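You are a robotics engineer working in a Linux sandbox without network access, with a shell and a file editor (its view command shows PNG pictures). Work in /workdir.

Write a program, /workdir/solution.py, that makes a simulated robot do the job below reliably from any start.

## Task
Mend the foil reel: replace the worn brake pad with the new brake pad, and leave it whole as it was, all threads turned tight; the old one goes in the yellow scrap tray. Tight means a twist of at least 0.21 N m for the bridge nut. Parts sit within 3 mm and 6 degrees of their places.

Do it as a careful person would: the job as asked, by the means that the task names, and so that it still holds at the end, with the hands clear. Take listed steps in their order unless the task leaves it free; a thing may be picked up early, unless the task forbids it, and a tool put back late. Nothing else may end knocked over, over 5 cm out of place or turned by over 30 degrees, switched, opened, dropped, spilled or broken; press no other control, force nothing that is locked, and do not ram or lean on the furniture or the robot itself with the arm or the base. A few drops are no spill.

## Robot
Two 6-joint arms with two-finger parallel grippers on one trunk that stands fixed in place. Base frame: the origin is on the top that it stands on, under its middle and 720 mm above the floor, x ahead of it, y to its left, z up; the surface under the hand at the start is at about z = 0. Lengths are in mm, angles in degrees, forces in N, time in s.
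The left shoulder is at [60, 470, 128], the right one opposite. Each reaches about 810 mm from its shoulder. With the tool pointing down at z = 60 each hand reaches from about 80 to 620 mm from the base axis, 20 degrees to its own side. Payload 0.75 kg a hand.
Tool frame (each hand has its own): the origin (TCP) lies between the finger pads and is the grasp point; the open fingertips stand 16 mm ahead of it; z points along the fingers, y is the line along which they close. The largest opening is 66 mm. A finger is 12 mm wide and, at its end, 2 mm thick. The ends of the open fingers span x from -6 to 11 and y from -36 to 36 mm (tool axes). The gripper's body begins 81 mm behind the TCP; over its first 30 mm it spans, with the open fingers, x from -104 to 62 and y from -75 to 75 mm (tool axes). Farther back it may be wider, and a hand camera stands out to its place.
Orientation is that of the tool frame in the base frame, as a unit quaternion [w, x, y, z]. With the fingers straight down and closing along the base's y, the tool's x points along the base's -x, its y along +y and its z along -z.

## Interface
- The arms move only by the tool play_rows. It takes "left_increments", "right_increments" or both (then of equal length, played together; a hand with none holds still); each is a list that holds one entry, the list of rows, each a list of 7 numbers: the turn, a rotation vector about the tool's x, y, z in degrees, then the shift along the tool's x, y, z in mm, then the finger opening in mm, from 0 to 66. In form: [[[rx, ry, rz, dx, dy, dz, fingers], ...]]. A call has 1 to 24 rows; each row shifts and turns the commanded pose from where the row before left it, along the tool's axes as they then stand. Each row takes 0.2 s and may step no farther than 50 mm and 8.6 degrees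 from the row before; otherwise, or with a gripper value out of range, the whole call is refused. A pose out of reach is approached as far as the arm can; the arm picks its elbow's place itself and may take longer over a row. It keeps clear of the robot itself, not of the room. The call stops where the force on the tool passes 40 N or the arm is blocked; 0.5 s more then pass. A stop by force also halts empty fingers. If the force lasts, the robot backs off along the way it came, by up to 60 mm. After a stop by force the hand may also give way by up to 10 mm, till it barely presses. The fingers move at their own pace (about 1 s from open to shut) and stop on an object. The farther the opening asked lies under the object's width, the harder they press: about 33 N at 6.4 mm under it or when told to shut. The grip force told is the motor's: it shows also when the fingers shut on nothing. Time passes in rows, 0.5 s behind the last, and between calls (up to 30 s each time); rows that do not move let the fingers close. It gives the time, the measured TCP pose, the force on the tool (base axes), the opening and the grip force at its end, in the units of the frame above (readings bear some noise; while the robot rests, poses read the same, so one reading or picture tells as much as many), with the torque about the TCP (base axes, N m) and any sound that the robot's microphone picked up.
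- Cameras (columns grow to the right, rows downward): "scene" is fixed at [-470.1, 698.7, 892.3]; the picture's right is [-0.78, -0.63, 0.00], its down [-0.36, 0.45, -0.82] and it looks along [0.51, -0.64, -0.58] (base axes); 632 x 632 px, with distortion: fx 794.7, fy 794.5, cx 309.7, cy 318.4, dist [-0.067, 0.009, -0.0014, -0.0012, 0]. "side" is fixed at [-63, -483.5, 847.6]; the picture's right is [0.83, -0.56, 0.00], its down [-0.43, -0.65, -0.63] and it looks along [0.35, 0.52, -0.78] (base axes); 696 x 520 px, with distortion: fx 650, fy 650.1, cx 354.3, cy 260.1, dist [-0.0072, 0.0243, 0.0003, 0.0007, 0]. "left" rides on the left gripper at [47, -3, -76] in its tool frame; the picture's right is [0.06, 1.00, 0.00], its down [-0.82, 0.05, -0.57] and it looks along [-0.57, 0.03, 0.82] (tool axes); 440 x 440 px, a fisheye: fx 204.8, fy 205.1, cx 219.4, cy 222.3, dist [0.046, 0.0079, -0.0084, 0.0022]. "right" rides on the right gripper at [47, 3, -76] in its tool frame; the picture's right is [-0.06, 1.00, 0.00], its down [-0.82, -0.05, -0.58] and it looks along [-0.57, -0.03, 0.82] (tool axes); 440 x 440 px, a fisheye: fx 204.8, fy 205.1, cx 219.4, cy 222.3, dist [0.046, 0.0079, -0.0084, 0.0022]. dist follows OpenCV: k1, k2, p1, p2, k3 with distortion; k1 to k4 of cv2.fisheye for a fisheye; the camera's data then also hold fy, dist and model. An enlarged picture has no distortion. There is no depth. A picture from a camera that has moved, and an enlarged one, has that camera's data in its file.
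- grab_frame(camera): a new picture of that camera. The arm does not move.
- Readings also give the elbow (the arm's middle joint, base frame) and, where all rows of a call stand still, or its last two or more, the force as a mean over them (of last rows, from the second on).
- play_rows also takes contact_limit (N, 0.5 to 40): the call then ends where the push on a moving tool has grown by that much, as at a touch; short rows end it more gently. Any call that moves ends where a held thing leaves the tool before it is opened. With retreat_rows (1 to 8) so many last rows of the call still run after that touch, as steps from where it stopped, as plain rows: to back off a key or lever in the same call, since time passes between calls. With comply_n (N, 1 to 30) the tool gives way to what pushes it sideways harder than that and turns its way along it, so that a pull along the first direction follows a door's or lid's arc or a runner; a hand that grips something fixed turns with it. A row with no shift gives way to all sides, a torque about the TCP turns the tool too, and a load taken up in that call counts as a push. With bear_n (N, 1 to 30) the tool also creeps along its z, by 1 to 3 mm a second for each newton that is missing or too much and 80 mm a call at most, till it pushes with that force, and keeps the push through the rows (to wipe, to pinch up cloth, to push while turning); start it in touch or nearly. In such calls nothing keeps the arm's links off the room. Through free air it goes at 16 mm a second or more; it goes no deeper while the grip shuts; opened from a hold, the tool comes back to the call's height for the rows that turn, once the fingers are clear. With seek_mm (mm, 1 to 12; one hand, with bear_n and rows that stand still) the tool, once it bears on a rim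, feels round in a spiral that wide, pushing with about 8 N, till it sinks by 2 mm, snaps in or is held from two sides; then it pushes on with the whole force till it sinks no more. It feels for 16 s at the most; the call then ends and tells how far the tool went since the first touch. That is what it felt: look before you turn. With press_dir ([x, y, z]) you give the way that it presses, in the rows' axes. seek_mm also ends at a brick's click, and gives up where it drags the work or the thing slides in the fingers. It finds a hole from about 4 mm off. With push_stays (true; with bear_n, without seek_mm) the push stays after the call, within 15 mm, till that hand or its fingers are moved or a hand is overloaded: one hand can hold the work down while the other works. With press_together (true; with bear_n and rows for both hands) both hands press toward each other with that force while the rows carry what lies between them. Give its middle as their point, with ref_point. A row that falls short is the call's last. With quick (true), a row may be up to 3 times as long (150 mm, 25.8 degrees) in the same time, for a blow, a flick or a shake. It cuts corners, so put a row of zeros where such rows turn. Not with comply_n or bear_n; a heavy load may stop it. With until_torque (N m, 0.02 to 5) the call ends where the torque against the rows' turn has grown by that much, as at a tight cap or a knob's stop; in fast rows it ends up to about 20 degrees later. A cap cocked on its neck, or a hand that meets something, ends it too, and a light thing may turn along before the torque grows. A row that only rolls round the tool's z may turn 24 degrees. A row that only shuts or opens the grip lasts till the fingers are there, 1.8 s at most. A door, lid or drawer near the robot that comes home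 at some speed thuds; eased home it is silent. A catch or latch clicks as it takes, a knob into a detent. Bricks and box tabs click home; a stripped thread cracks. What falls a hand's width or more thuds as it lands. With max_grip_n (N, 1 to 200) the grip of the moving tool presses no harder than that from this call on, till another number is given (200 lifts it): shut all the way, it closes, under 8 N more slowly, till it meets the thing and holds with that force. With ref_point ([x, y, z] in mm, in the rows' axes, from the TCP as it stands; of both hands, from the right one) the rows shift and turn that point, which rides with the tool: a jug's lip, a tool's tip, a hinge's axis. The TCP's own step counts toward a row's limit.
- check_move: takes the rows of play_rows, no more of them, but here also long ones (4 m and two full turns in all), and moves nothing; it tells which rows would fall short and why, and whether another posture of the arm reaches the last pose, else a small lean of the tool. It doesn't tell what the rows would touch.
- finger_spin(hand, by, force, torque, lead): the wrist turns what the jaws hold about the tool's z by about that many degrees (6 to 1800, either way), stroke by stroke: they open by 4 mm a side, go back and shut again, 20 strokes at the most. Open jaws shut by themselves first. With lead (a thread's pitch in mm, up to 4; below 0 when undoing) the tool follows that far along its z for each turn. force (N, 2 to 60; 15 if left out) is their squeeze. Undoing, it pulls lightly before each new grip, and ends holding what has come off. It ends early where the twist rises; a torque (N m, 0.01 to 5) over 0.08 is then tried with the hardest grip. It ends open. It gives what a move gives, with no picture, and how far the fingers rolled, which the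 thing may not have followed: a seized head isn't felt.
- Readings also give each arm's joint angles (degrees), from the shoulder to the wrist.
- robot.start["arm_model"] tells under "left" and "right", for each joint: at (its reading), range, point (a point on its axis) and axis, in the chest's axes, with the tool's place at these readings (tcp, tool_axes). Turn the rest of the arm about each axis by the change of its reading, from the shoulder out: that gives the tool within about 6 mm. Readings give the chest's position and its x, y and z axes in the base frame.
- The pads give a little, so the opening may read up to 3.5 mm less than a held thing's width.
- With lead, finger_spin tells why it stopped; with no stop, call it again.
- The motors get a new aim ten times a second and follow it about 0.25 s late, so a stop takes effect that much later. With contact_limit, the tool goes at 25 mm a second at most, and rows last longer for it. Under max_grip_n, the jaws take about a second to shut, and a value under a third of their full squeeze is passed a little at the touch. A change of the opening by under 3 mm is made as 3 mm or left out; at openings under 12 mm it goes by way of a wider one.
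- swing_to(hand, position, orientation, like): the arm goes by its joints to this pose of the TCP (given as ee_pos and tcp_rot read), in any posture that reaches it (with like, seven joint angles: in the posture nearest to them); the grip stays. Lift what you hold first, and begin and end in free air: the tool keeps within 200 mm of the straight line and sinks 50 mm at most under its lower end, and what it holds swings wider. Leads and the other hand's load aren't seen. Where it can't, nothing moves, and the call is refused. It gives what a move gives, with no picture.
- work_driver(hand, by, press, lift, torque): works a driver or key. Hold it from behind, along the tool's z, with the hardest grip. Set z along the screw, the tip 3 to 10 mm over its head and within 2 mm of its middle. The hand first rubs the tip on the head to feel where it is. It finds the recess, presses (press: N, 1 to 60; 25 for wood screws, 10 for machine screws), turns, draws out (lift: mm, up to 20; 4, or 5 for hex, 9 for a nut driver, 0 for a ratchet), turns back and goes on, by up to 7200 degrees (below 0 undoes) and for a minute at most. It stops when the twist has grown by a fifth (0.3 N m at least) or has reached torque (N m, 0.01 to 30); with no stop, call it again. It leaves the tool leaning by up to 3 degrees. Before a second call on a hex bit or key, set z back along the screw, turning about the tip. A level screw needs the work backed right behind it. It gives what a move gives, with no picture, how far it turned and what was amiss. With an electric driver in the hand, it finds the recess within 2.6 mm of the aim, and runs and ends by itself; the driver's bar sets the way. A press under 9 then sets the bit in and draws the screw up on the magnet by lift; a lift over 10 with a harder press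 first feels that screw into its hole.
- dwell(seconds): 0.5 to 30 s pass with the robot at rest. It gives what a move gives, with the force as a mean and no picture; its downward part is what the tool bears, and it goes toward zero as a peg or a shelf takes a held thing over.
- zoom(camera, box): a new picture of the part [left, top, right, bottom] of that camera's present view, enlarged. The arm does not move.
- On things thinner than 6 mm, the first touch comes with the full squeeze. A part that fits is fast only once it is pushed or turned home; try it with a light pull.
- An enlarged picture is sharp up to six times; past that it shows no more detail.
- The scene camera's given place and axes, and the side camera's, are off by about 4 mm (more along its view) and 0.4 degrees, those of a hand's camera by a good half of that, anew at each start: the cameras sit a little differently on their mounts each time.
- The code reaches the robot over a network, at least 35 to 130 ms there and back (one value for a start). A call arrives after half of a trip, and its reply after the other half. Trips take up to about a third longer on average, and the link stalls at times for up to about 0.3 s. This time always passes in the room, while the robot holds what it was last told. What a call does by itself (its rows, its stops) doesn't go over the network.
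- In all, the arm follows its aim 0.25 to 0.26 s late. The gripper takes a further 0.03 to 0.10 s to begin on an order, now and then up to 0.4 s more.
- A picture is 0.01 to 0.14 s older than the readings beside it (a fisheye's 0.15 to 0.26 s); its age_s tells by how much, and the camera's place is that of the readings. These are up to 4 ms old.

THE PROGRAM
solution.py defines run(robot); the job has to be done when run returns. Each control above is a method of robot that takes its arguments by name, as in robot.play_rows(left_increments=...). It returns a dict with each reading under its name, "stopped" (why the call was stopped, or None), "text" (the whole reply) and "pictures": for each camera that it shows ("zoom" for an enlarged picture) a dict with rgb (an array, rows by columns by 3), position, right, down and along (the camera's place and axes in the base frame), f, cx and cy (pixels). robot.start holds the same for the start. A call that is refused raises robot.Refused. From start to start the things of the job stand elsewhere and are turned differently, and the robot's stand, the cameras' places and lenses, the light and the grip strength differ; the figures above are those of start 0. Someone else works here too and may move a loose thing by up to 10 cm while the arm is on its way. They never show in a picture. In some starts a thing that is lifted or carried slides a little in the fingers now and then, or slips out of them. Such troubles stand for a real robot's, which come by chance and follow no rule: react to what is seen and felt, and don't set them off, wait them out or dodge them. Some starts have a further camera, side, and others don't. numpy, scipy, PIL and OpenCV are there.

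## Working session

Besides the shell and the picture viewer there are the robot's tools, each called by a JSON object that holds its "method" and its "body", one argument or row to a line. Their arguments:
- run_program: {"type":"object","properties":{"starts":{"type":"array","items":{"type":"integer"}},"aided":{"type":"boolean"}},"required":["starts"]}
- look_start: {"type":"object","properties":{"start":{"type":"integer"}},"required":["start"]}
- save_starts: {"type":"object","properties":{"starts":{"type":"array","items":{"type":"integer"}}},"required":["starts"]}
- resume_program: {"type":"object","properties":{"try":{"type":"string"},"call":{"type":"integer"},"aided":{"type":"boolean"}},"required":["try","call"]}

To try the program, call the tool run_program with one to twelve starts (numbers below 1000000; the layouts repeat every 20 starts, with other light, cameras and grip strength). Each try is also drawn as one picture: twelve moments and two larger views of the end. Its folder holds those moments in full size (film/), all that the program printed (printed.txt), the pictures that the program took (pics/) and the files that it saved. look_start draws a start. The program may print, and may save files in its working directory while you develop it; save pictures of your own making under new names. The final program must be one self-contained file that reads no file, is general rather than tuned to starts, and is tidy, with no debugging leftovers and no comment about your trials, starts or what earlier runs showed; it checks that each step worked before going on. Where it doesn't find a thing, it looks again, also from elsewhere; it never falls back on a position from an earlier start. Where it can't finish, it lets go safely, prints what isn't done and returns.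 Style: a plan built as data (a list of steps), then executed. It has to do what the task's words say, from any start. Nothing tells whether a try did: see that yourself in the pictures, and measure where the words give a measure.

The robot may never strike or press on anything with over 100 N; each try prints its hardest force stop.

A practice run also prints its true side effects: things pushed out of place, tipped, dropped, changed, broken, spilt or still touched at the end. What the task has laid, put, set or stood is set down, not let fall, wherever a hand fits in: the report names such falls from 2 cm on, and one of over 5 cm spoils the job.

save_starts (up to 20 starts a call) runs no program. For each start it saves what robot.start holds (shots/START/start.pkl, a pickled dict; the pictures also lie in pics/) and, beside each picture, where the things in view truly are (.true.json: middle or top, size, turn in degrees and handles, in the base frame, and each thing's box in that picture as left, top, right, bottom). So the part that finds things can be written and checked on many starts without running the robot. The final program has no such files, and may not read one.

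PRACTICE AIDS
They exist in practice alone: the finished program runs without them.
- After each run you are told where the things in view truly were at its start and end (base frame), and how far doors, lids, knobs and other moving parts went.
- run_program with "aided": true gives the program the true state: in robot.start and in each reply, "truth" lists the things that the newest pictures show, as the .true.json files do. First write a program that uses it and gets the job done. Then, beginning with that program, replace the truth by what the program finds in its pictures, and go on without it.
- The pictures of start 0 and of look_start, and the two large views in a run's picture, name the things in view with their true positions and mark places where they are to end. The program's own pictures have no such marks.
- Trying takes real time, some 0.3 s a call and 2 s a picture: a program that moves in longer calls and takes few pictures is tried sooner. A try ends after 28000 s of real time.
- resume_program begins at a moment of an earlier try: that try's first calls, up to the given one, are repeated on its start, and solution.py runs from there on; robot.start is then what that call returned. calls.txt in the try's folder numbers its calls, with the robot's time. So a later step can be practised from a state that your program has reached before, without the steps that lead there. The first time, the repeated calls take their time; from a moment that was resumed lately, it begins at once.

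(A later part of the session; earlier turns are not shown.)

```bash
cd /workdir; cut -c1-260 runs/022_start19/log.txt | head -150
```

```text
#0 ===== 0 ('survey',) t 0.00 0.00 cpu 0.08
#2 mount left 0.86 [-1.2 -0.5 2.1 0.0 0.1 0.2]
#4 mount right 0.86 [0.4 -0.7 -1.6 0.1 0.1 -0.1]
#6 search reel 2 0.33 [137.8 9.0 0.0 0.0 0.0 0.4] T[([130.0, 0.0, 117.0], -90.0, 0)]
#6 way (0, 0) (0, 0) 0 [np.float64(69.9), np.float64(169.2)]
#8 search reel 3 0.33 [137.8 9.0 0.0 0.0 0.0 0.4] T[([130.0, 0.0, 117.0], -90.0, 0)]
#8 way (0, 0) (0, 0) 0 [np.float64(165.9), np.float64(72.0)]
#9 way (0, 0) (0, 0) 0 [np.float64(69.2), np.float64(169.2)]
#11 search reel 4 0.48 [137.8 9.1 0.0 0.0 0.0 0.4] T[([130.0, 0.0, 117.0], -90.0, 0)]
#11 way (0, 0) (0, 0) 0 [np.float64(93.8), np.float64(72.0)]
#12 way (0, 0) (0, 0) 0 [np.float64(74.8), np.float64(49.9)]
#14 learn left [9.2 -15.4 -5.3 -0.2 -3.0 1.5] sup 0.71 n 660
#14 way (0, 0) (0, 0) 0 [np.float64(54.8), np.float64(37.4)]
#16 learn left [-1.2 0.0 0.8 0.0 0.1 -0.1] sup 0.74 n 357
#16 way (0, 0) (0, 0) 0 [np.float64(38.4), np.float64(26.3)]
#18 learn left [0.1 -0.8 -0.2 -0.2 -0.1 -0.0] sup 0.70 n 495
#18 way (0, 0) (0, 0) 0 [np.float64(26.4), np.float64(76.3)]
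#19 way (0, 0) (0, 0) 0 [np.float64(71.6), np.float64(50.0)]
#21 learn right [-3.2 -3.2 2.5 0.9 1.2 -5.2] sup 0.72 n 641
#21 way (0, 0) (0, 0) 0 [np.float64(47.4), np.float64(34.6)]
#23 learn right [0.1 -1.4 -0.0 -0.0 0.1 0.0] sup 0.71 n 397
#23 way (0, 0) (0, 0) 0 [np.float64(30.1), np.float64(21.3)]
#25 learn right [0.5 0.2 -0.1 -0.1 0.0 -0.0] sup 0.75 n 499
#25 way (0, 0) (0, 0) 0 [np.float64(17.5), np.float64(83.7)]
#28 search leaflet 8 0.81 [343.1 -76.2 0.0 0.0 0.0 7.7] T[([335.0, -86.0, 133.0], -83.0, 0)]
#28 search scrap tray 8 0.86 [58.1 -169.6 0.0 0.0 0.0 -10.8] T[(None, -101.0, None), ([49.0, -178.0, 14.0], -101.0, 0)]
#28 search new pad 8 0.82 [178.3 203.3 0.0 0.0 0.0 -0.1] T[([172.0, 193.0, 5.0], -96.0, 0)]
#28 ===== 1 ('bring', 'left nut', 'table') t 47.40 61.30 cpu 41.33
#28 sweep left nut left 130 32.00 [74.8 29.7 65.2 10.8 113.2 -150.6] [73.8 -9.7 118.6 17.3 42.8 -35.0]
#29 way (0, 0) (0, 0) 0 [np.float64(70.2), np.float64(12.7)]
#32 learn left [0.3 -0.9 2.0 0.1 0.1 -0.1] sup 0.70 n 156
#32 sight left nut [0.3 -0.4 0.2 0.3 0.2 0.0] [137.6 88.6 122.2 0.3 0.2 0.4] T[([130.0, 80.0, 129.0], -90.0, 0), ([130.0, -80.0, 129.0], -90.0, 0)] sup 0.64 n 37
#38 clamp left nut 26.40 32.40
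#39 turn 130 True 130.38 122.61 [0.3 -1.6 -1.6 -0.4 0.1 -0.0] 26.40 -0.09 [4.7, -17.1, -2.9] T[([130.0, 80.0, 129.0], 39.0, 0), ([130.0, -80.0, 129.0], -90.0, 0)]
#45 clamp left nut 27.00 32.20
#46 turn 130 True 130.42 123.06 [0.6 -0.8 0.3 -0.1 0.0 -0.0] 27.00 -0.16 [3.2, -12.9, -0.3] T[([130.0, 80.0, 129.0], 168.0, 0), ([130.0, -80.0, 129.0], -90.0, 0)]
#51 clamp left nut 26.40 33.60
#52 turn 130 True 130.17 123.51 [0.9 -0.2 -0.1 0.2 0.1 -0.0] 26.10 -0.16 [5.0, -9.7, 0.0] T[([130.0, 80.0, 130.0], -60.0, 0), ([130.0, -80.0, 129.0], -90.0, 0)]
#57 clamp left nut 26.40 32.70
#58 turn 130 True 130.57 123.97 [0.5 -0.8 0.3 -0.8 0.1 0.0] 26.10 -0.15 [5.7, -17.3, 0.6] T[([130.0, 80.0, 130.0], 68.0, 0), ([130.0, -80.0, 129.0], -90.0, 0)]
#63 clamp left nut 26.70 32.80
#64 turn 130 True 129.98 124.42 [0.6 -0.3 -0.1 -0.1 0.0 0.0] 26.70 -0.14 [3.2, -7.5, -1.4] T[([130.0, 80.0, 131.0], -163.0, 0), ([130.0, -80.0, 129.0], -90.0, 0)]
#70 clamp left nut 26.70 32.40
#71 turn 130 True 130.39 124.87 [0.8 -0.6 1.3 -0.5 0.2 0.0] 26.40 -0.13 [4.3, -14.7, 0.2] T[([130.0, 80.0, 131.0], -29.0, 0), ([130.0, -80.0, 129.0], -90.0, 0)]
#75 clamp left nut 26.40 32.80
#76 turn 130 True 129.83 125.32 [0.5 -1.5 0.2 0.2 -0.3 0.0] 26.40 -0.09 [4.0, -12.9, -3.2] T[([130.0, 80.0, 132.0], 99.0, 0), ([130.0, -80.0, 129.0], -90.0, 0)]
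#79 clamp left nut 27.00 32.40
#80 turn 130 True 130.27 125.78 [0.5 -1.3 0.5 0.4 -0.1 0.0] 27.00 -0.15 [3.5, -10.5, -1.0] T[([130.0, 80.0, 132.0], -132.0, 0), ([130.0, -80.0, 129.0], -90.0, 0)]
#86 clamp left nut 26.40 31.90
#87 turn 130 True 130.74 126.23 [0.4 -0.3 -0.0 -0.9 0.1 -0.0] 26.10 -0.17 [6.3, -21.3, -0.2] T[([130.0, 80.0, 133.0], 3.0, 0), ([130.0, -80.0, 129.0], -90.0, 0)]
#91 clamp left nut 26.70 32.40
#92 turn 130 True 130.08 126.68 [0.2 -1.0 0.1 -0.3 -0.3 -0.0] 26.40 -0.08 [4.9, -16.5, -2.5] T[([130.0, 80.0, 133.0], 132.0, 0), ([130.0, -80.0, 129.0], -90.0, 0)]
#97 clamp left nut 27.00 27.80
#98 turn 130 True 130.01 127.13 [0.3 -1.9 -0.2 -0.5 -0.3 -0.0] 27.00 -0.14 [5.2, -21.5, -1.1] T[([130.0, 80.0, 133.0], -98.0, 0), ([130.0, -80.0, 129.0], -90.0, 0)]
#102 clamp left nut 26.10 32.90
#103 turn 130 True 129.84 127.58 [0.5 -0.8 0.1 -0.1 -0.5 0.0] 26.10 -0.12 [3.6, -9.1, -1.1] T[([130.0, 80.0, 134.0], 32.0, 0), ([130.0, -80.0, 129.0], -90.0, 0)]
#107 clamp left nut 26.40 32.30
#108 turn 130 True 129.70 128.03 [0.4 0.2 -0.9 0.0 -0.3 0.0] 26.10 -0.14 [3.3, -13.6, 0.2] T[([130.0, 80.0, 134.0], 159.0, 0), ([130.0, -80.0, 129.0], -90.0, 0)]
#111 clamp left nut 27.00 32.50
#112 turn 130 True 129.89 128.48 [0.3 -1.4 1.4 -0.3 -0.3 -0.0] 27.00 -0.11 [4.4, -12.7, -3.0] T[([130.0, 80.0, 135.0], -71.0, 0), ([130.0, -80.0, 129.0], -90.0, 0)]
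#115 clamp left nut 26.40 32.00
#116 turn 130 True 129.80 128.94 [0.4 -1.5 0.4 0.1 -0.4 0.0] 26.40 -0.06 [3.6, -11.4, -2.2] T[([130.0, 80.0, 135.0], 60.0, 0), ([130.0, -80.0, 129.0], -90.0, 0)]
#117 pull 4 0.20
#121 clamp left nut 26.40 32.70
#122 turn 130 True 129.85 129.39 [0.4 -0.0 0.1 0.6 -0.4 0.0] 26.10 -0.15 [3.1, -4.7, -0.5] T[([130.0, 80.0, 136.0], -171.0, 0), ([130.0, -80.0, 129.0], -90.0, 0)]
#123 pull 4 0.22
#130 clamp left nut 27.00 32.40
#131 turn 130 True 130.28 129.84 [-0.3 -1.3 1.2 -1.0 -0.4 -0.0] 27.00 -0.13 [5.5, -17.4, -3.4] T[([130.0, 81.0, 139.0], -42.0, 1), ([130.0, -80.0, 129.0], -90.0, 0)]
#132 pull 4 4.22
#133 pull 12 4.20
#139 clamp left nut 18.90 0.10
#139 PRINT bring left nut table: the fingers do not hold the left nut
#141 sweep left nut left 110 26.00 [73.9 23.9 72.2 11.6 104.7 37.4] [72.9 -5.4 112.0 16.6 52.9 136.4]
#141 way (0, 0) (5, 0) 0 [np.float64(5.1), np.float64(9.2)]
#144 learn left [-0.3 -0.3 0.5 -0.0 0.2 -0.1] sup 0.66 n 180
#144 sight left nut [-0.2 -0.7 2.1 0.1 -0.0 0.0] [137.0 88.3 132.0 0.1 -0.0 0.4] T[([91.0, 136.0, 7.0], -87.0, 180), ([130.0, -80.0, 129.0], -90.0, 0)] sup 0.22 n 55
#144 PRINT bring left nut table: the left nut is not where it was
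#148 search left nut 4 0.71 [97.3 144.7 0.0 0.0 0.0 -0.0] T[([91.0, 136.0, 7.0], -87.0, 180), ([130.0, -80.0, 129.0], -90.0, 0)]
#148 ===== 2 ('bring', 'right nut', 'table') t 359.70 61.30 cpu 46.28
#148 sweep right nut right 130 21.00 [74.7 -5.0 109.3 11.7 56.4 155.2] [74.5 21.5 73.4 10.7 103.6 29.8]
#149 way (0, 0) (10, 0) 0 [np.float64(16.5), np.float64(75.7)]
#150 way (0, 0) (0, 0) 0 [np.float64(77.5), np.float64(15.8)]
#152 learn right [-1.4 0.5 0.0 -0.1 0.5 0.1] sup 0.78 n 347
#152 sight right nut [-0.5 -0.3 -0.1 0.0 -0.1 -0.0] [138.0 -71.3 121.9 0.0 -0.1 0.4] T[([91.0, 136.0, 7.0], -87.0, 180), ([130.0, -80.0, 129.0], -90.0, 0)] sup 0.74 n 37
#159 clamp right nut 26.40 32.40
#160 turn 130 True 130.10 122.45 [-1.4 -2.4 -0.9 -0.9 0.3 -0.0] 26.40 -0.14 [-3.1, -14.8, 0.4] T[([91.0, 136.0, 7.0], -87.0, 180), ([130.0, -80.0, 129.0], 37.0, 0)]
#163 clamp right nut 27.00 33.00
#164 turn 130 True 129.97 122.90 [-0.8 -1.7 -1.1 -0.5 0.5 0.0] 27.00 -0.12 [-2.3, -12.1, 1.0] T[([91.0, 136.0, 7.0], -87.0, 180), ([130.0, -80.0, 129.0], 167.0, 0)]
#167 clamp right nut 26.70 32.60
#168 turn 130 True 129.93 123.35 [-1.6 -2.6 -1.4 -1.0 0.2 -0.0] 26.70 -0.14 [-2.8, -14.0, -0.4] T[([91.0, 136.0, 7.0], -87.0, 180), ([130.0, -80.0, 130.0], -62.0, 0)]
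#172 clamp right nut 26.40 32.80
#173 turn 130 True 129.85 123.80 [-1.4 -2.3 -2.0 -0.6 0.1 -0.0] 26.40 -0.14 [-1.9, -9.2, 0.3] T[([91.0, 136.0, 7.0], -87.0, 180), ([130.0, -80.0, 130.0], 67.0, 0)]
#179 clamp right nut 27.00 32.50
#180 turn 130 True 129.75 124.26 [-1.5 -2.4 -1.0 -1.0 0.3 -0.0] 27.00 -0.16 [-4.5, -15.3, -1.7] T[([91.0, 136.0, 7.0], -87.0, 180), ([130.0, -80.0, 131.0], -164.0, 0)]
#185 clamp right nut 26.70 33.10
#186 turn 130 True 129.88 124.71 [-0.8 -1.7 -3.0 -0.6 0.0 -0.0] 26.70 -0.11 [-2.7, -11.1, -0.9] T[([91.0, 136.0, 7.0], -87.0, 180), ([130.0, -80.0, 131.0], -34.0, 0)]
#189 clamp right nut 26.40 32.60
#190 turn 130 True 130.04 125.16 [-0.4 -1.4 -2.2 -0.5 -0.2 -0.0] 26.40 -0.12 [-3.1, -8.8, -1.3] T[([91.0, 136.0, 7.0], -87.0, 180), ([130.0, -80.0, 132.0], 95.0, 0)]
#196 clamp right nut 26.70 32.30
#197 turn 130 True 130.15 125.61 [-3.2 -4.2 0.9 -1.2 -0.0 -0.0] 26.40 -0.12 [-3.9, -19.9, 2.1] T[([91.0, 136.0, 7.0], -87.0, 180), ([130.0, -80.0, 132.0], -137.0, 0)]
#201 clamp right nut 27.00 33.10
#202 turn 130 True 129.79 126.06 [-1.1 -2.0 -0.6 -0.6 -0.2 -0.0] 27.00 -0.14 [-2.5, -11.8, -0.7] T[([91.0, 136.0, 7.0], -87.0, 180), ([130.0, -80.0, 133.0], -7.0, 0)]
#207 clamp right nut 26.40 32.40
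#208 turn 130 True 130.18 126.51 [-1.2 -2.4 -0.7 -0.8 -0.1 -0.0] 26.40 -0.15 [-4.5, -12.6, 0.3] T[([91.0, 136.0, 7.0], -87.0, 180), ([130.0, -80.0, 133.0], 124.0, 0)]
#213 clamp right nut 26.70 32.60
#214 turn 130 True 129.84 126.96 [-1.5 -2.0 -1.1 -0.6 -0.7 -0.0] 26.70 -0.12 [-2.0, -13.2, 0.3] T[([91.0, 136.0, 7.0], -87.0, 180), ([130.0, -80.0, 133.0], -107.0, 0)]
#220 clamp right nut 27.00 27.90
#221 turn 130 True 129.97 127.41 [-0.6 -1.3 -2.0 -1.2 -0.2 -0.0] 27.00 -0.15 [-4.2, -12.5, -1.7] T[([91.0, 136.0, 7.0], -87.0, 180), ([130.0, -80.0, 134.0], 23.0, 0)]
#226 clamp right nut 26.40 32.50
#227 turn 130 True 129.79 127.87 [-0.9 -1.5 -0.9 -1.1 -0.3 -0.0] 26.40 -0.14 [-3.6, -13.5, 0.0] T[([91.0, 136.0, 7.0], -87.0, 180), ([130.0, -80.0, 134.0], 154.0, 0)]
#230 clamp right nut 26.70 32.40
#231 turn 130 True 129.77 128.32 [-1.6 -2.4 -1.6 -0.8 -0.4 -0.0] 26.70 -0.17 [-4.5, -13.3, 0.1] T[([91.0, 136.0, 7.0], -87.0, 180), ([130.0, -80.0, 135.0], -78.0, 0)]
#234 clamp right nut 27.00 27.10
#235 turn 130 True 129.53 128.77 [-0.9 -1.9 -2.0 -0.3 -0.4 -0.0] 27.00 -0.13 [-2.1, -9.2, -0.2] T[([91.0, 136.0, 7.0], -87.0, 180), ([130.0, -80.0, 135.0], 52.0, 0)]
#236 pull 4 0.03
#240 clamp right nut 26.40 32.00
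#241 turn 130 True 130.16 129.22 [-1.1 -2.0 -1.3 -0.5 -0.7 0.0] 26.40 -0.11 [-3.3, -10.3, 2.2] T[([91.0, 136.0, 7.0], -87.0, 180), ([130.0, -80.0, 136.0], -178.0, 0)]
#242 pull 4 0.15
#246 clamp right nut 26.70 32.50
#247 turn 130 True 129.92 129.67 [-0.9 -1.2 -1.2 -0.5 -0.9 0.0] 26.70 -0.12 [-2.5, -12.2, 2.3] T[([91.0, 136.0, 7.0], -87.0, 180), ([130.0, -80.0, 136.0], -49.0, 1)]
#248 pull 4 0.56
#252 clamp right nut 27.00 27.40
#253 turn 130 True 129.94 130.00 [-1.1 -1.5 -1.4 -0.5 -0.4 -0.0] 27.00 -0.11 [-2.1, -9.2, 1.2] T[([91.0, 136.0, 7.0], -87.0, 180), ([130.0, -80.0, 136.0], 79.0, 1)]
#254 pull 4 0.64
#261 clamp right nut 26.40 32.90
#262 turn 130 True 130.16 130.00 [-0.6 -1.0 0.2 -0.4 -0.7 0.0] 26.40 -0.12 [-2.9, -12.0, 0.8] T[([91.0, 136.0, 7.0], -87.0, 180), ([130.0, -80.0, 136.0], -151.0, 1)]
#263 pull 4 2.13
#268 clamp right nut 26.40 33.10
#269 turn 130 True 129.75 130.00 [-1.3 -1.2 -0.7 -0.6 -1.2 0.0] 26.40 -0.10 [-2.4, -11.6, 0.3] T[([91.0, 136.0, 7.0], -87.0, 180), ([130.0, -80.0, 136.0], -22.0, 1)]
#270 pull 4 1.88
#274 clamp right nut 27.00 32.80
#275 turn 130 True 129.47 130.00 [-1.2 -1.6 0.0 -0.3 -0.8 0.0] 27.00 -0.12 [-2.2, -11.5, 2.7] T[([91.0, 136.0, 7.0], -87.0, 180), ([130.0, -80.0, 136.0], 106.0, 1)]
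#276 pull 4 0.16
#283 clamp right nut 27.00 27.60
#284 turn 130 True 129.64 130.00 [-1.6 -2.2 0.0 -0.8 -0.8 -0.0] 27.00 -0.12 [-3.3, -13.1, 2.3] T[([91.0, 136.0, 7.0], -87.0, 180), ([130.0, -80.0, 136.0], -126.0, 1)]
#285 pull 4 0.27
#290 clamp right nut 26.10 32.60
#291 turn 130 True 129.39 130.00 [-1.2 -1.5 -1.4 -0.9 -0.7 -0.0] 26.10 -0.12 [-2.2, -12.2, 0.7] T[([91.0, 136.0, 7.0], -87.0, 180), ([130.0, -80.0, 136.0], 4.0, 1)]
#292 pull 4 2.96
#293 pull 12 7.29
#295 load right nut [0.3 0.2 0.4 -0.0 0.6 -0.0] [141.1 -72.3 146.5 -3.1 -1.3 48.5] T[([91.0, 136.0, 7.0], -87.0, 180), ([134.0, -81.0, 154.0], 3.0, 3)] sup 0.52 n 53
#295 put right nut table right 5.85 -40 [180.0 -240.0 0.0 0.0 0.0 -40.0] -40.00 [45.4 -14.2 135.4 25.1 61.8 78.5]
#295 way (5, 0) (0, 0) 0 [np.float64(7.1), np.float64(27.0)]
#297 load right nut [-0.5 0.0 0.7 -0.1 1.0 0.0] [184.0 -238.7 71.8 0.2 1.1 -40.0] T[([91.0, 136.0, 7.0], -87.0, 180), ([175.0, -247.0, 77.0], -86.0, 1)] sup 0.69 n 58
#300 sink 0.00 3 [0.6 1.1 1.0 0.2 0.0 0.1] [-0.6, -6.0, 19.9]
#303 sight right nut [1.7 2.0 2.8 0.1 0.1 0.0] [181.7 -238.0 2.8 0.1 0.1 -40.0] T[([91.0, 136.0, 7.0], -87.0, 180), ([173.0, -246.0, 7.0], -86.0, 0)] sup 0.75 n 68
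#303 ===== 3 ('bring', 'bridge bar', 'table') t 369.00 713.90 cpu 50.06
#303 take bridge bar right 41.14 0 -86.77 45.14 [74.4 -1.0 115.0 36.1 26.5 141.6]
#304 way (26, 0) (0, 0) 0 [np.float64(28.3), np.float64(19.9)]
#306 learn right [-0.5 -0.2 0.6 -0.1 0.2 0.1] sup 0.74 n 335
```

```bash
cd /workdir; cut -c1-260 runs/022_start19/log.txt | sed -n 151,200p; echo; cut -c1-230 runs/022_start0/log.txt | tail -14; grep -n -A12 '^== 61[89]\|^== 62[0-2]' runs/022_start0/tap.txt | grep -v '^.*left_\|chest' | cut -c1-200 | head -60; ls runs/022_start0 runs/022_start0/film
```

```text
#308 learn right [-0.2 -0.6 0.0 -0.1 0.1 0.1] sup 0.73 n 287
#314 at 1.05 [0.9 -0.3 -0.8 -0.3 -0.1 -0.1]
#315 clamp bridge bar 30.00 28.40
#317 load bridge bar [0.2 -0.7 -0.8 0.2 0.0 0.6] [138.4 7.9 146.6 -0.8 0.6 0.8] T[([131.0, -1.0, 152.0], -90.0, 3)] sup 0.81 n 153
#317 put bridge bar table right 15.08 0 [380.0 -380.0 0.0 0.0 0.0 -90.0] -177.78 [22.7 -20.3 152.8 -72.7 13.2 -84.3]
#317 PRINT bring bridge bar table: the right arm has no free way
#317 put bridge bar table right 15.08 0 [380.0 -380.0 0.0 0.0 0.0 -90.0] -177.78 [22.7 -20.3 152.8 -72.7 13.2 -84.3]
#317 PRINT bring bridge bar table: the right arm has no free way
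#317 put bridge bar table right 15.08 0 [380.0 -380.0 0.0 0.0 0.0 -90.0] -177.78 [22.7 -20.3 152.8 -72.7 13.2 -84.3]
#317 PRINT bring bridge bar table: the right arm has no free way
#317 put bridge bar table right 15.08 0 [380.0 -380.0 0.0 0.0 0.0 -90.0] -177.78 [22.7 -20.3 152.8 -72.7 13.2 -84.3]
#317 PRINT bring bridge bar table: the right arm has no free way
#317 put bridge bar table right 15.08 0 [380.0 -380.0 0.0 0.0 0.0 -90.0] -177.78 [22.7 -20.3 152.8 -72.7 13.2 -84.3]
#317 PRINT bring bridge bar table: the right arm has no free way
#317 put bridge bar table right 15.08 0 [380.0 -380.0 0.0 0.0 0.0 -90.0] -177.78 [22.7 -20.3 152.8 -72.7 13.2 -84.3]
#317 PRINT bring bridge bar table: the right arm has no free way
#317 PRINT Not done: bring bridge bar table; bring spring table; bring flange table; bring foil roll table; bring hub table; bring worn pad tray; bring new pad reel; bring hub reel; bring foil roll reel; bring flange reel; bring spring reel; bring bridge bar r

#611 put right nut reel right 0 0 [283.1 -128.5 130.0 0.0 0.0 0.7] -19.31 [57.2 8.7 88.9 0.7 82.6 77.6]
#611 way (0, 0) (5, 0) 0 [np.float64(39.3), np.float64(16.0)]
#613 learn right [0.6 0.8 0.6 0.1 -0.2 0.0] sup 0.71 n 255
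#613 load right nut [0.1 -0.0 -0.0 0.2 0.2 -0.0] [282.5 -128.6 154.0 -0.2 0.4 0.6] T[([280.0, 30.0, 128.0], -109.0, 0), ([278.0, -129.0, 163.0], 145.0, 2)] sup 0.54 n 61
#615 learn right [-0.3 -0.1 -0.3 -0.1 -0.1 0.0] sup 0.74 n 263
#615 load right nut [-0.2 0.1 0.1 0.1 0.1 0.0] [284.7 -127.1 139.5 0.4 -0.1 0.8] T[([280.0, 30.0, 128.0], -109.0, 0), ([280.0, -128.0, 148.0], 145.0, 3)] sup 0.52 n 61
#617 mouth (0, 0) 0.47 [-0.2 -0.1 -0.8 -0.2 -0.2 -0.2] T[([280.0, 30.0, 128.0], -109.0, 0), ([278.0, -129.0, 147.0], 145.0, 3)]
#618 sink 130.00 3 [-1.5 0.5 3.7 0.2 -0.1 0.5] [-1.4, 0.5, 12.5]
#619 sink 130.00 8 [-1.4 1.3 2.9 0.8 -0.4 0.1] [-1.8, -1.8, 16.9]
#620 sink 130.00 3 [-1.3 1.4 2.8 0.8 -0.4 0.1] [-2.5, -2.9, 8.3]
#623 learn right [-0.1 0.2 0.4 0.0 -0.0 0.0] sup 0.73 n 269
#623 sight right nut [0.1 -0.0 0.5 0.0 0.0 -0.0] [283.2 -128.5 130.5 0.0 0.0 0.7] T[([280.0, 30.0, 128.0], -109.0, 0), ([99.0, -149.0, 18.0], 33.0, 90)] sup 0.11 n 73
#623 PRINT bring right nut reel: the right nut is not where it was
#628 search right nut 4 0.42 [228.9 -52.8 0.0 0.0 0.0 -0.0] T[([280.0, 30.0, 128.0], -109.0, 0), ([99.0, -149.0, 18.0], 33.0, 90)]
10976:== 618 play_rows {'right_increments': 6} stopped=None
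10977-time_s: 1000.4
10986-right_ee_pos: [273.8, -130.7, 155.4]
10987-right_tcp_rot: [0.0, 0.175, 0.985, 0.001]
10988-right_force: [-1.4, 0.5, 12.5]
--
10997:== 619 play_rows {'right_increments': 6} stopped=None
10998-time_s: 1002.3
11007-right_ee_pos: [273.8, -130.2, 154.6]
11008-right_tcp_rot: [0.002, 0.179, 0.984, 0.007]
11009-right_force: [-1.8, -1.8, 16.9]
--
11018:== 620 play_rows {'right_increments': 2} stopped=None
11019-time_s: 1003.4
11028-right_ee_pos: [273.9, -130.1, 154.5]
11029-right_tcp_rot: [0.002, 0.179, 0.984, 0.007]
11030-right_force: [-2.5, -2.9, 8.3]
--
11039:== 621 play_rows {'right_increments': 1, 'max_grip_n': 200} stopped=None
11040-time_s: 1004.4
11050-right_ee_pos: [274.6, -130.9, 149.3]
11051-right_tcp_rot: [-0.002, 0.181, 0.984, 0.0]
--
11063:== 622 play_rows {'right_increments': 4} stopped=None
11064-time_s: 1005.9
11073-right_ee_pos: [273.6, -132.5, 176.7]
11074-right_tcp_rot: [-0.003, 0.182, 0.983, 0.0]
11075-right_force: [0.3, 0.7, -3.5]
runs/022_start0:
calls.txt
checkpoints.txt
ck_01.pkl
ck_02.pkl
ck_03.pkl
ck_04.pkl
ck_05.pkl
ck_06.pkl
ck_07.pkl
ck_08.pkl
ck_09.pkl
ck_10.pkl
ck_11.pkl
ck_12.pkl
ck_13.pkl
ck_14.pkl
ck_15.pkl
ck_16.pkl
ck_17.pkl
film
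film.png
fits
log.txt
pics
printed.txt
solution.py
tap.txt

runs/022_start0/film:
00_0s.png
01_30s.png
02_85s.png
03_138s.png
04_192s.png
05_268s.png
06_374s.png
07_519s.png
08_675s.png
09_809s.png
10_948s.png
11_1008s.png
```

View /workdir/runs/022_start0/film.png

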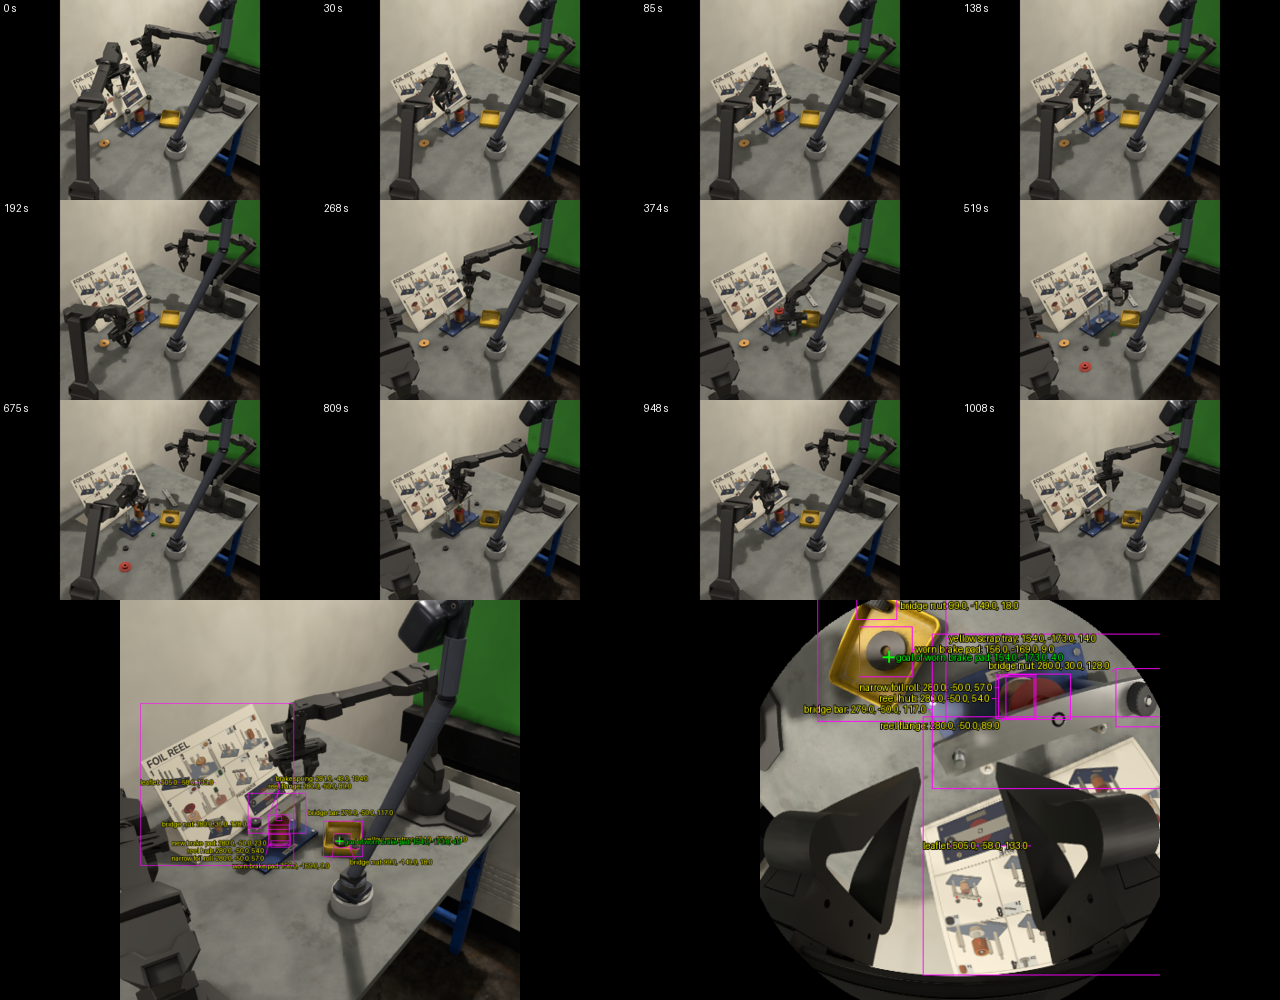

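```bash
cd /workdir; grep -A20 '^== 13[1-6] ' runs/022_start19/tap.txt | grep -v '^right_\|chest\|elbow' | cut -c1-250 | head -90; grep -h 'sink 13\|mouth' runs/022_start6/log.txt runs/022_start0/log.txt | cut -c1-200
```

```text
== 131 play_rows {'left_increments': 21} stopped=None
time_s: 336.9
left_ee_pos: [128.9, 84.3, 147.3]
left_tcp_rot: [0.193, 0.734, 0.619, -0.203]
left_force: [5.5, -17.4, -3.4]
left_ft_torque: [-0.04, 0.07, -0.07]
left_opening: 27.0
left_gripper_force: 33.0
left_joint angles: [73.8, -8.5, 0.0, 121.6, 19.6, 38.0, -38.4]
left joints allow a turn about the tool's z of: [130.0, -210.0]
== 132 play_rows {'left_increments': 2} stopped=None
time_s: 337.9
left_ee_pos: [127.8, 86.9, 151.5]
left_tcp_rot: [0.194, 0.734, 0.618, -0.204]
left_force: [0.8, -4.7, -1.7]
left_ft_torque: [-0.1, 0.01, 0.03]
left_opening: 27.0
left_gripper_force: 32.5
left_joint angles: [73.9, -9.4, 0.0, 121.7, 19.1, 38.6, -37.8]
left joints allow a turn about the tool's z of: [130.0, -210.0]
== 133 play_rows {'left_increments': 3} stopped=None
time_s: 339.2
left_ee_pos: [128.2, 90.5, 151.6]
left_tcp_rot: [0.187, 0.733, 0.624, -0.195]
left_force: [0.6, -0.1, -5.0]
left_ft_torque: [-0.1, 0.01, 0.0]
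left_opening: 27.0
left_gripper_force: 32.7
left_joint angles: [74.1, -9.6, 0.0, 121.5, 17.5, 40.0, -35.8]
left joints allow a turn about the tool's z of: [140.0, -210.0]
== 134 play_rows {'left_increments': 1} stopped=None
time_s: 340.0
left_ee_pos: [128.2, 85.6, 150.3]
left_tcp_rot: [0.197, 0.734, 0.617, -0.203]
left_force: [0.2, 1.5, 9.6]
left_ft_torque: [0.11, 0.1, 0.01]
left_opening: 27.0
left_gripper_force: 32.6
left_joint angles: [74.0, -9.2, 0.0, 121.9, 19.1, 37.9, -37.9]
left joints allow a turn about the tool's z of: [130.0, -210.0]
== 135 play_rows {'left_increments': 1, 'max_grip_n': 200} stopped=None
time_s: 341.5
left_ee_pos: [127.8, 85.3, 150.5]
left_tcp_rot: [0.198, 0.734, 0.617, -0.204]
left_force: [-0.3, 1.1, 0.1]
left_mean force: [0.3, -0.9, 0.5]
left_ft_torque: [-0.02, 0.04, 0.0]
left_opening: 42.0
left_gripper_force: 0.1
left_joint angles: [74.1, -9.2, 0.0, 121.9, 19.2, 37.8, -37.9]
left joints allow a turn about the tool's z of: [140.0, -210.0]
--
== 136 play_rows {'left_increments': 20} stopped=None
time_s: 346.2
left_ee_pos: [131.7, 71.9, 142.3]
left_tcp_rot: [-0.134, 0.883, -0.39, -0.227]
left_force: [-2.4, 9.7, -2.3]
left_ft_torque: [-0.12, 0.02, 0.06]
left_opening: 42.0
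left_gripper_force: 0.2
left_joint angles: [74.7, 29.9, 0.0, 68.6, 10.9, 110.1, -151.8]
left joints allow a turn about the tool's z of: [20.0, -320.0]
#319 mouth (0, 0) 0.41 [-0.4 -0.1 0.0 -0.1 -0.1 -0.0] T[([230.0, 0.0, 130.0], 157.0, 2)]
#349 mouth (0, 0) 0.59 [0.1 -0.2 -1.1 -0.1 0.0 0.1] T[([230.0, 0.0, 151.0], -90.0, 0)]
#389 mouth (0, 0) 0.50 [-0.8 -0.0 -0.1 0.0 0.4 0.2] T[([230.0, 0.0, 110.0], -89.0, 0)]
#417 mouth (0, 0) 0.58 [-0.5 0.2 -0.4 -0.1 0.0 -0.2] T[([230.0, 0.0, 133.0], -90.0, 1)]
#448 mouth (0, 0) 0.84 [-0.8 0.3 -0.4 -0.0 0.1 -0.2] T[([229.0, 0.0, 133.0], -91.0, 0)]
#477 mouth (0, 0) 0.91 [0.6 -0.4 0.9 0.1 0.2 0.2] T[([231.0, -1.0, 146.0], -90.0, 0)]
#487 mouth (0, 0) 0.60 [0.4 0.3 -1.0 0.6 -0.2 -0.3] T[([232.0, 0.0, 145.0], 90.0, 1)]
#499 mouth (0, 0) 1.54 [0.9 0.4 2.5 0.2 -0.2 0.2] T[([232.0, 0.0, 148.0], 90.0, 0)]
#530 mouth (0, 0) 0.77 [0.1 -0.7 0.2 0.1 -0.1 -0.3] T[([229.0, 80.0, 148.0], -46.0, 2), ([288.0, -198.0, 7.0], -168.0, 0)]
#531 sink 130.00 3 [0.8 -1.2 3.0 -0.4 -0.2 0.1] [0.5, -1.6, 12.8]
#532 sink 130.00 8 [0.7 -0.4 -2.0 -0.5 -0.2 0.2] [-2.4, 5.3, 7.4]
#533 sink 130.00 3 [0.6 -0.4 -1.9 -0.3 -0.1 0.2] [-3.5, 8.0, -1.5]
#625 mouth (0, 0) 0.50 [-0.1 0.5 0.3 0.2 0.2 0.1] T[([230.0, 80.0, 128.0], -68.0, 0), ([230.0, -80.0, 148.0], -167.0, 2)]
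#626 sink 130.00 3 [0.1 0.2 -1.4 0.0 0.1 -0.2] [0.4, 0.0, 2.4]
#627 sink 130.00 3 [0.1 0.2 -1.6 0.0 0.1 -0.2] [0.4, -1.4, 1.7]
#326 mouth (0, 0) 0.47 [0.4 -0.2 0.6 -0.1 -0.3 0.2] T[([281.0, -50.0, 131.0], 81.0, 1)]
#358 mouth (0, 0) 0.60 [0.6 -0.1 0.8 -0.1 -0.2 -0.3] T[([281.0, -50.0, 154.0], -93.0, 1)]
#390 mouth (0, 0) 0.31 [-0.5 -0.0 -0.2 -0.1 0.3 0.1] T[([280.0, -52.0, 110.0], -90.0, 3)]
#428 mouth (0, 0) 1.22 [-0.4 -0.9 1.6 -0.1 0.1 0.1] T[([280.0, -51.0, 134.0], -63.0, 0)]
#462 mouth (0, 0) 1.66 [-0.9 -1.2 1.9 -0.2 0.4 0.0] T[([279.0, -51.0, 136.0], -68.0, 1)]
#494 mouth (0, 0) 1.24 [-0.6 -0.9 1.3 -0.1 -0.1 0.2] T[([280.0, -51.0, 146.0], -90.0, 0)]
#526 mouth (0, 0) 0.50 [0.3 0.4 0.3 0.1 0.1 -0.4] T[([280.0, 30.0, 148.0], -76.0, 0), ([315.0, -241.0, 7.0], 127.0, 0)]
#527 sink 130.00 3 [0.6 0.2 -2.3 -0.0 -0.0 0.2] [3.6, -4.4, 7.2]
#528 sink 130.00 3 [0.6 0.2 -2.3 -0.0 -0.0 0.2] [3.8, -5.9, 8.2]
#617 mouth (0, 0) 0.47 [-0.2 -0.1 -0.8 -0.2 -0.2 -0.2] T[([280.0, 30.0, 128.0], -109.0, 0), ([278.0, -129.0, 147.0], 145.0, 3)]
#618 sink 130.00 3 [-1.5 0.5 3.7 0.2 -0.1 0.5] [-1.4, 0.5, 12.5]
#619 sink 130.00 8 [-1.4 1.3 2.9 0.8 -0.4 0.1] [-1.8, -1.8, 16.9]
#620 sink 130.00 3 [-1.3 1.4 2.8 0.8 -0.4 0.1] [-2.5, -2.9, 8.3]
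```

```bash
cd /workdir; cut -c1-230 runs/022_start12/log.txt | grep -v ' turn \| learn \| clamp .* nut' | tail -120 | head -100
```

```text
#19 way (0, 0) (0, 0) 0 [np.float64(7.7), np.float64(73.3)]
#22 search leaflet 8 0.71 [655.7 54.3 0.0 0.0 0.0 2.6] T[]
#22 search scrap tray 8 0.84 [343.0 -203.2 0.0 0.0 0.0 36.9] T[(None, -53.0, None), ([346.0, -208.0, 14.0], -53.0, 0)]
#22 search new pad 8 0.64 [508.5 37.6 0.0 0.0 0.0 0.1] T[([509.0, 40.0, 5.0], 89.0, 0)]
#22 ===== 1 ('bring', 'left nut', 'table') t 26.00 39.70 cpu 28.25
#22 sweep left nut left 330 0.00 [47.0 22.5 70.1 -1.6 88.2 -164.4] [47.0 22.5 70.1 -1.5 88.2 165.6]
#23 way (0, 0) (0, 0) 0 [np.float64(73.2), np.float64(15.5)]
#26 sight left nut [0.4 -0.3 -0.3 0.1 0.1 0.0] [377.7 129.3 121.7 0.1 0.1 0.2] T[([380.0, 130.0, 129.0], -90.0, 0), ([380.0, -30.0, 129.0], -90.0, 0)] sup 0.74 n 37
#57 pull 4 -0.02
#65 pull 4 1.49
#73 pull 4 2.28
#82 pull 4 4.00
#83 pull 12 10.89
#85 load left nut [1.4 0.0 -1.7 -0.0 -1.3 -0.0] [380.1 130.6 147.8 1.0 -0.5 121.0] T[([383.0, 130.0, 156.0], -16.0, 1), ([380.0, -30.0, 129.0], -90.0, 0)] sup 0.58 n 59
#85 put left nut table left 3.18 0 [380.0 240.0 0.0 0.0 0.0 0.0] -0.00 [35.4 13.2 99.6 -0.7 69.3 33.5]
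#85 way (5, 0) (0, 0) 0 [np.float64(8.8), np.float64(27.8)]
#87 load left nut [0.5 -0.1 -0.9 0.2 0.5 -0.0] [381.0 237.5 69.5 -0.5 0.4 0.2] T[([383.0, 238.0, 77.0], -137.0, 1), ([380.0, -30.0, 129.0], -90.0, 0)] sup 0.63 n 60
#89 sink 0.00 3 [-1.4 0.1 -1.3 0.2 0.0 -0.2] [-1.2, 2.0, 10.1]
#92 sight left nut [-3.0 -0.5 0.1 -0.1 -0.3 -0.0] [377.0 239.5 0.1 -0.1 -0.3 -0.0] T[([380.0, 240.0, 7.0], -137.0, 0), ([380.0, -30.0, 129.0], -90.0, 0)] sup 0.71 n 73
#92 ===== 2 ('bring', 'right nut', 'table') t 185.60 39.70 cpu 29.31
#92 sweep right nut right 330 0.00 [53.7 43.8 33.1 0.4 103.3 163.7] [53.7 43.8 33.1 0.3 103.3 -166.3]
#93 way (0, 0) (0, 0) 0 [np.float64(27.6), np.float64(73.3)]
#94 way (0, 0) (0, 0) 0 [np.float64(71.4), np.float64(15.5)]
#96 sight right nut [1.2 -0.1 0.1 -0.0 0.2 0.0] [379.0 -30.4 122.1 -0.0 0.2 0.2] T[([380.0, 240.0, 7.0], -137.0, 0), ([380.0, -30.0, 129.0], -90.0, 0)] sup 0.70 n 41
#138 pull 4 -0.02
#147 pull 4 2.39
#156 pull 4 2.80
#157 pull 12 12.19
#159 load right nut [0.7 -0.2 1.0 0.0 -2.6 -0.0] [375.8 -34.4 151.3 -3.8 -2.2 -139.8] T[([380.0, 240.0, 7.0], -137.0, 0), ([377.0, -33.0, 158.0], 25.0, 1)] sup 0.60 n 60
#159 put right nut table right 3.45 0 [240.0 -40.0 0.0 0.0 0.0 0.0] 0.00 [65.8 25.5 80.7 2.8 75.2 65.2]
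#159 way (5, 0) (0, 0) 0 [np.float64(11.8), np.float64(41.7)]
#162 load right nut [-0.1 0.1 -2.6 0.1 5.1 -0.0] [238.9 -44.1 67.7 -0.7 4.9 0.4] T[([380.0, 240.0, 7.0], -137.0, 0), ([241.0, -43.0, 76.0], 165.0, 4)] sup 0.68 n 59
#166 sink 0.00 3 [1.0 0.5 -1.3 -0.3 -0.0 -0.3] [0.3, 2.1, 10.6]
#169 sight right nut [-1.3 0.9 0.5 0.2 -0.3 0.0] [238.7 -39.1 0.5 0.2 -0.3 0.0] T[([380.0, 240.0, 7.0], -137.0, 0), ([241.0, -38.0, 7.0], 165.0, 0)] sup 0.70 n 74
#169 ===== 3 ('bring', 'bridge bar', 'table') t 189.90 312.50 cpu 30.38
#169 take bridge bar left 8.01 0 -89.81 0.00 [53.0 39.1 42.8 -1.5 99.1 -38.3]
#170 way (0, 0) (0, 0) 0 [np.float64(36.7), np.float64(73.5)]
#171 way (0, 0) (0, 0) 0 [np.float64(76.4), np.float64(25.8)]
#182 at 1.02 [0.2 -0.6 1.6 -0.3 -0.2 -0.1]
#183 clamp bridge bar 29.60 28.30
#185 load bridge bar [-0.0 1.1 -1.5 0.2 -0.0 0.2] [377.8 49.8 146.1 0.3 -0.2 -0.1] T[([380.0, 50.0, 151.0], -90.0, 0)] sup 0.78 n 148
#185 put bridge bar table left 4.61 0 [240.0 140.0 0.0 0.0 0.0 0.0] -90.17 [61.0 9.5 105.5 -1.2 65.9 -30.9]
#185 way (5, 0) (0, 0) 0 [np.float64(6.6), np.float64(41.0)]
#187 load bridge bar [0.0 0.1 -0.2 -0.1 0.0 0.0] [240.1 140.1 70.4 -0.3 -0.2 0.0] T[([242.0, 141.0, 76.0], -90.0, 0)] sup 0.76 n 148
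#191 sink 0.00 3 [0.3 -0.2 -0.5 0.1 -0.2 0.0] [-0.1, 0.1, 8.2]
#194 sight bridge bar [0.0 -0.3 0.7 -0.1 0.1 0.1] [240.0 139.7 0.7 -0.1 0.1 0.1] T[([242.0, 141.0, 5.0], -90.0, 0)] sup 0.77 n 163
#194 ===== 4 ('bring', 'spring', 'table') t 344.40 318.10 cpu 31.03
#194 take spring left 13.10 70 70.19 14.00 [47.7 30.8 57.8 11.1 86.0 116.0]
#195 way (0, 0) (0, 0) 0 [np.float64(41.4), np.float64(29.2)]
#204 at 0.70 [0.1 -0.3 1.2 -0.1 -0.0 -0.1]
#205 clamp spring 17.30 27.20
#207 load spring [0.2 0.7 0.9 0.5 -0.2 -0.0] [376.0 50.4 148.4 0.9 0.5 -0.0] T[([379.0, 50.0, 156.0], -90.0, 1)] sup 0.62 n 49
#207 put spring table left 5.95 -10 [140.0 60.0 0.0 0.0 0.0 -10.0] 60.00 [72.9 9.8 106.3 11.7 56.0 124.7]
#207 way (0, 0) (0, 0) 0 [np.float64(23.8), np.float64(34.0)]
#209 load spring [0.1 0.1 0.4 0.9 -0.3 -0.0] [140.9 61.3 72.5 1.0 -0.8 -9.7] T[([143.0, 64.0, 80.0], -100.0, 1)] sup 0.67 n 49
#213 sink 0.00 3 [1.7 0.1 -0.1 -0.2 -0.2 0.2] [0.3, -0.2, 6.8]
#216 sight spring [1.9 0.2 -1.4 0.6 -0.2 -0.0] [141.9 60.2 -1.4 0.6 -0.2 -10.0] T[([144.0, 63.0, 8.0], -100.0, 0)] sup 0.76 n 63
#216 ===== 5 ('bring', 'flange', 'table') t 373.40 318.10 cpu 32.41
#216 take flange left 10.71 0 0.19 0.00 [52.8 39.7 40.7 -1.5 100.7 51.4]
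#217 way (0, 0) (0, 0) 0 [np.float64(35.3), np.float64(31.5)]
#227 at 0.64 [-0.1 0.5 -0.8 0.1 0.1 -0.4]
#228 clamp flange 26.90 32.50
#230 load flange [-0.1 -0.0 0.2 -0.1 -0.6 0.0] [379.0 48.4 150.0 -0.1 -0.7 -0.2] T[([381.0, 49.0, 158.0], -91.0, 0)] sup 0.74 n 96
#230 put flange table left 7.40 0 [320.0 340.0 0.0 0.0 0.0 0.0] -0.00 [26.3 -4.5 122.7 -1.4 63.4 24.6]
#230 way (5, 0) (0, 0) 0 [np.float64(25.4), np.float64(42.5)]
#232 load flange [0.0 0.1 -0.1 0.0 0.0 -0.0] [314.9 339.4 71.1 -0.6 -0.6 -0.5] T[([318.0, 340.0, 78.0], -91.0, 1)] sup 0.78 n 96
#236 sink 0.00 3 [1.7 -0.2 -0.1 0.0 -0.1 0.4] [-1.0, 2.0, 10.7]
#239 sight flange [1.7 -3.1 -0.1 -0.2 -0.1 -0.0] [321.7 336.9 -0.1 -0.2 -0.1 -0.0] T[([325.0, 338.0, 7.0], -91.0, 0)] sup 0.77 n 126
#239 ===== 6 ('bring', 'foil roll', 'table') t 401.90 318.10 cpu 33.45
#239 take foil roll left 10.57 100 100.19 8.00 [51.3 31.3 51.2 2.4 91.6 150.2]
#240 way (0, 0) (0, 0) 0 [np.float64(46.3), np.float64(55.5)]
#251 at 1.39 [-1.0 -0.1 -1.9 0.1 0.1 0.0]
#252 clamp foil roll 52.40 32.30
#254 load foil roll [0.2 -0.5 2.2 -0.2 -0.2 -0.0] [377.4 51.1 145.8 0.7 0.8 0.6] T[([380.0, 51.0, 171.0], -90.0, 1)] sup 0.79 n 114
#254 put foil roll table left 8.46 -30 [120.0 180.0 0.0 0.0 0.0 -30.0] 70.00 [73.6 -11.5 125.9 4.0 60.7 139.5]
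#254 way (0, 0) (0, 0) 0 [np.float64(21.2), np.float64(66.6)]
#256 load foil roll [-0.2 0.2 -0.1 0.1 0.1 -0.0] [121.9 183.6 69.8 0.3 -0.3 -29.8] T[([125.0, 186.0, 94.0], -120.0, 1)] sup 0.72 n 114
#260 sink 0.00 3 [-0.1 -2.8 0.6 -0.3 -0.1 0.1] [2.2, 2.0, 11.1]
#263 sight foil roll [0.8 -0.8 -0.7 2.5 -0.8 -0.0] [120.8 179.2 -0.7 2.6 -0.2 -30.0] T[([123.0, 180.0, 25.0], -120.0, 0)] sup 0.83 n 114
#263 ===== 7 ('bring', 'hub', 'table') t 435.10 318.10 cpu 35.23
#263 take hub left 16.21 0 0.19 0.00 [52.8 42.2 31.6 -1.6 107.4 51.4]
#264 way (0, 0) (0, 0) 0 [np.float64(43.7), np.float64(50.4)]
#273 at 0.31 [-0.1 0.3 -0.3 -0.1 0.1 -0.0]
#274 clamp hub 23.10 29.00
#275 PRINT bring hub table: the left arm was stopped in row 9 (left hand): the held thing left the tool
#281 search hub 4 0.37 [383.1 179.0 0.0 0.0 0.0 0.0] T[([380.0, 50.0, 54.0], -96.0, 0)]
#281 search hub 4 0.50 [-9.0 28.5 0.0 0.0 0.0 0.1] T[([380.0, 50.0, 54.0], -96.0, 0)]
#281 ===== 8 ('bring', 'worn pad', 'tray') t 457.80 318.10 cpu 40.94
#281 take worn pad right 15.67 10 10.19 32.00 [67.2 41.1 44.4 -26.9 77.6 59.2]
#282 way (0, 0) (0, 0) 0 [np.float64(48.7), np.float64(74.3)]
#283 way (0, 0) (0, 0) 0 [np.float64(75.0), np.float64(23.3)]
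#292 at 2.45 [-0.4 -1.5 -3.8 -0.2 0.2 0.0]
#293 clamp worn pad 56.10 33.10
#293 PRINT bring worn pad tray: the fingers do not hold the worn pad
#295 take worn pad right 16.52 -160 -159.81 32.00 [66.1 35.8 54.0 -24.1 68.8 -129.4]
#295 way (0, 0) (0, 0) 0 [np.float64(22.9), np.float64(24.5)]
#305 at 0.87 [0.1 -0.3 -1.6 -0.1 0.1 0.1]
#306 clamp worn pad 57.10 33.20
#306 PRINT bring worn pad tray: the fingers do not hold the worn pad
#308 take worn pad right 19.68 -180 -179.81 32.00 [68.2 48.0 31.6 -29.2 88.0 -114.0]
```

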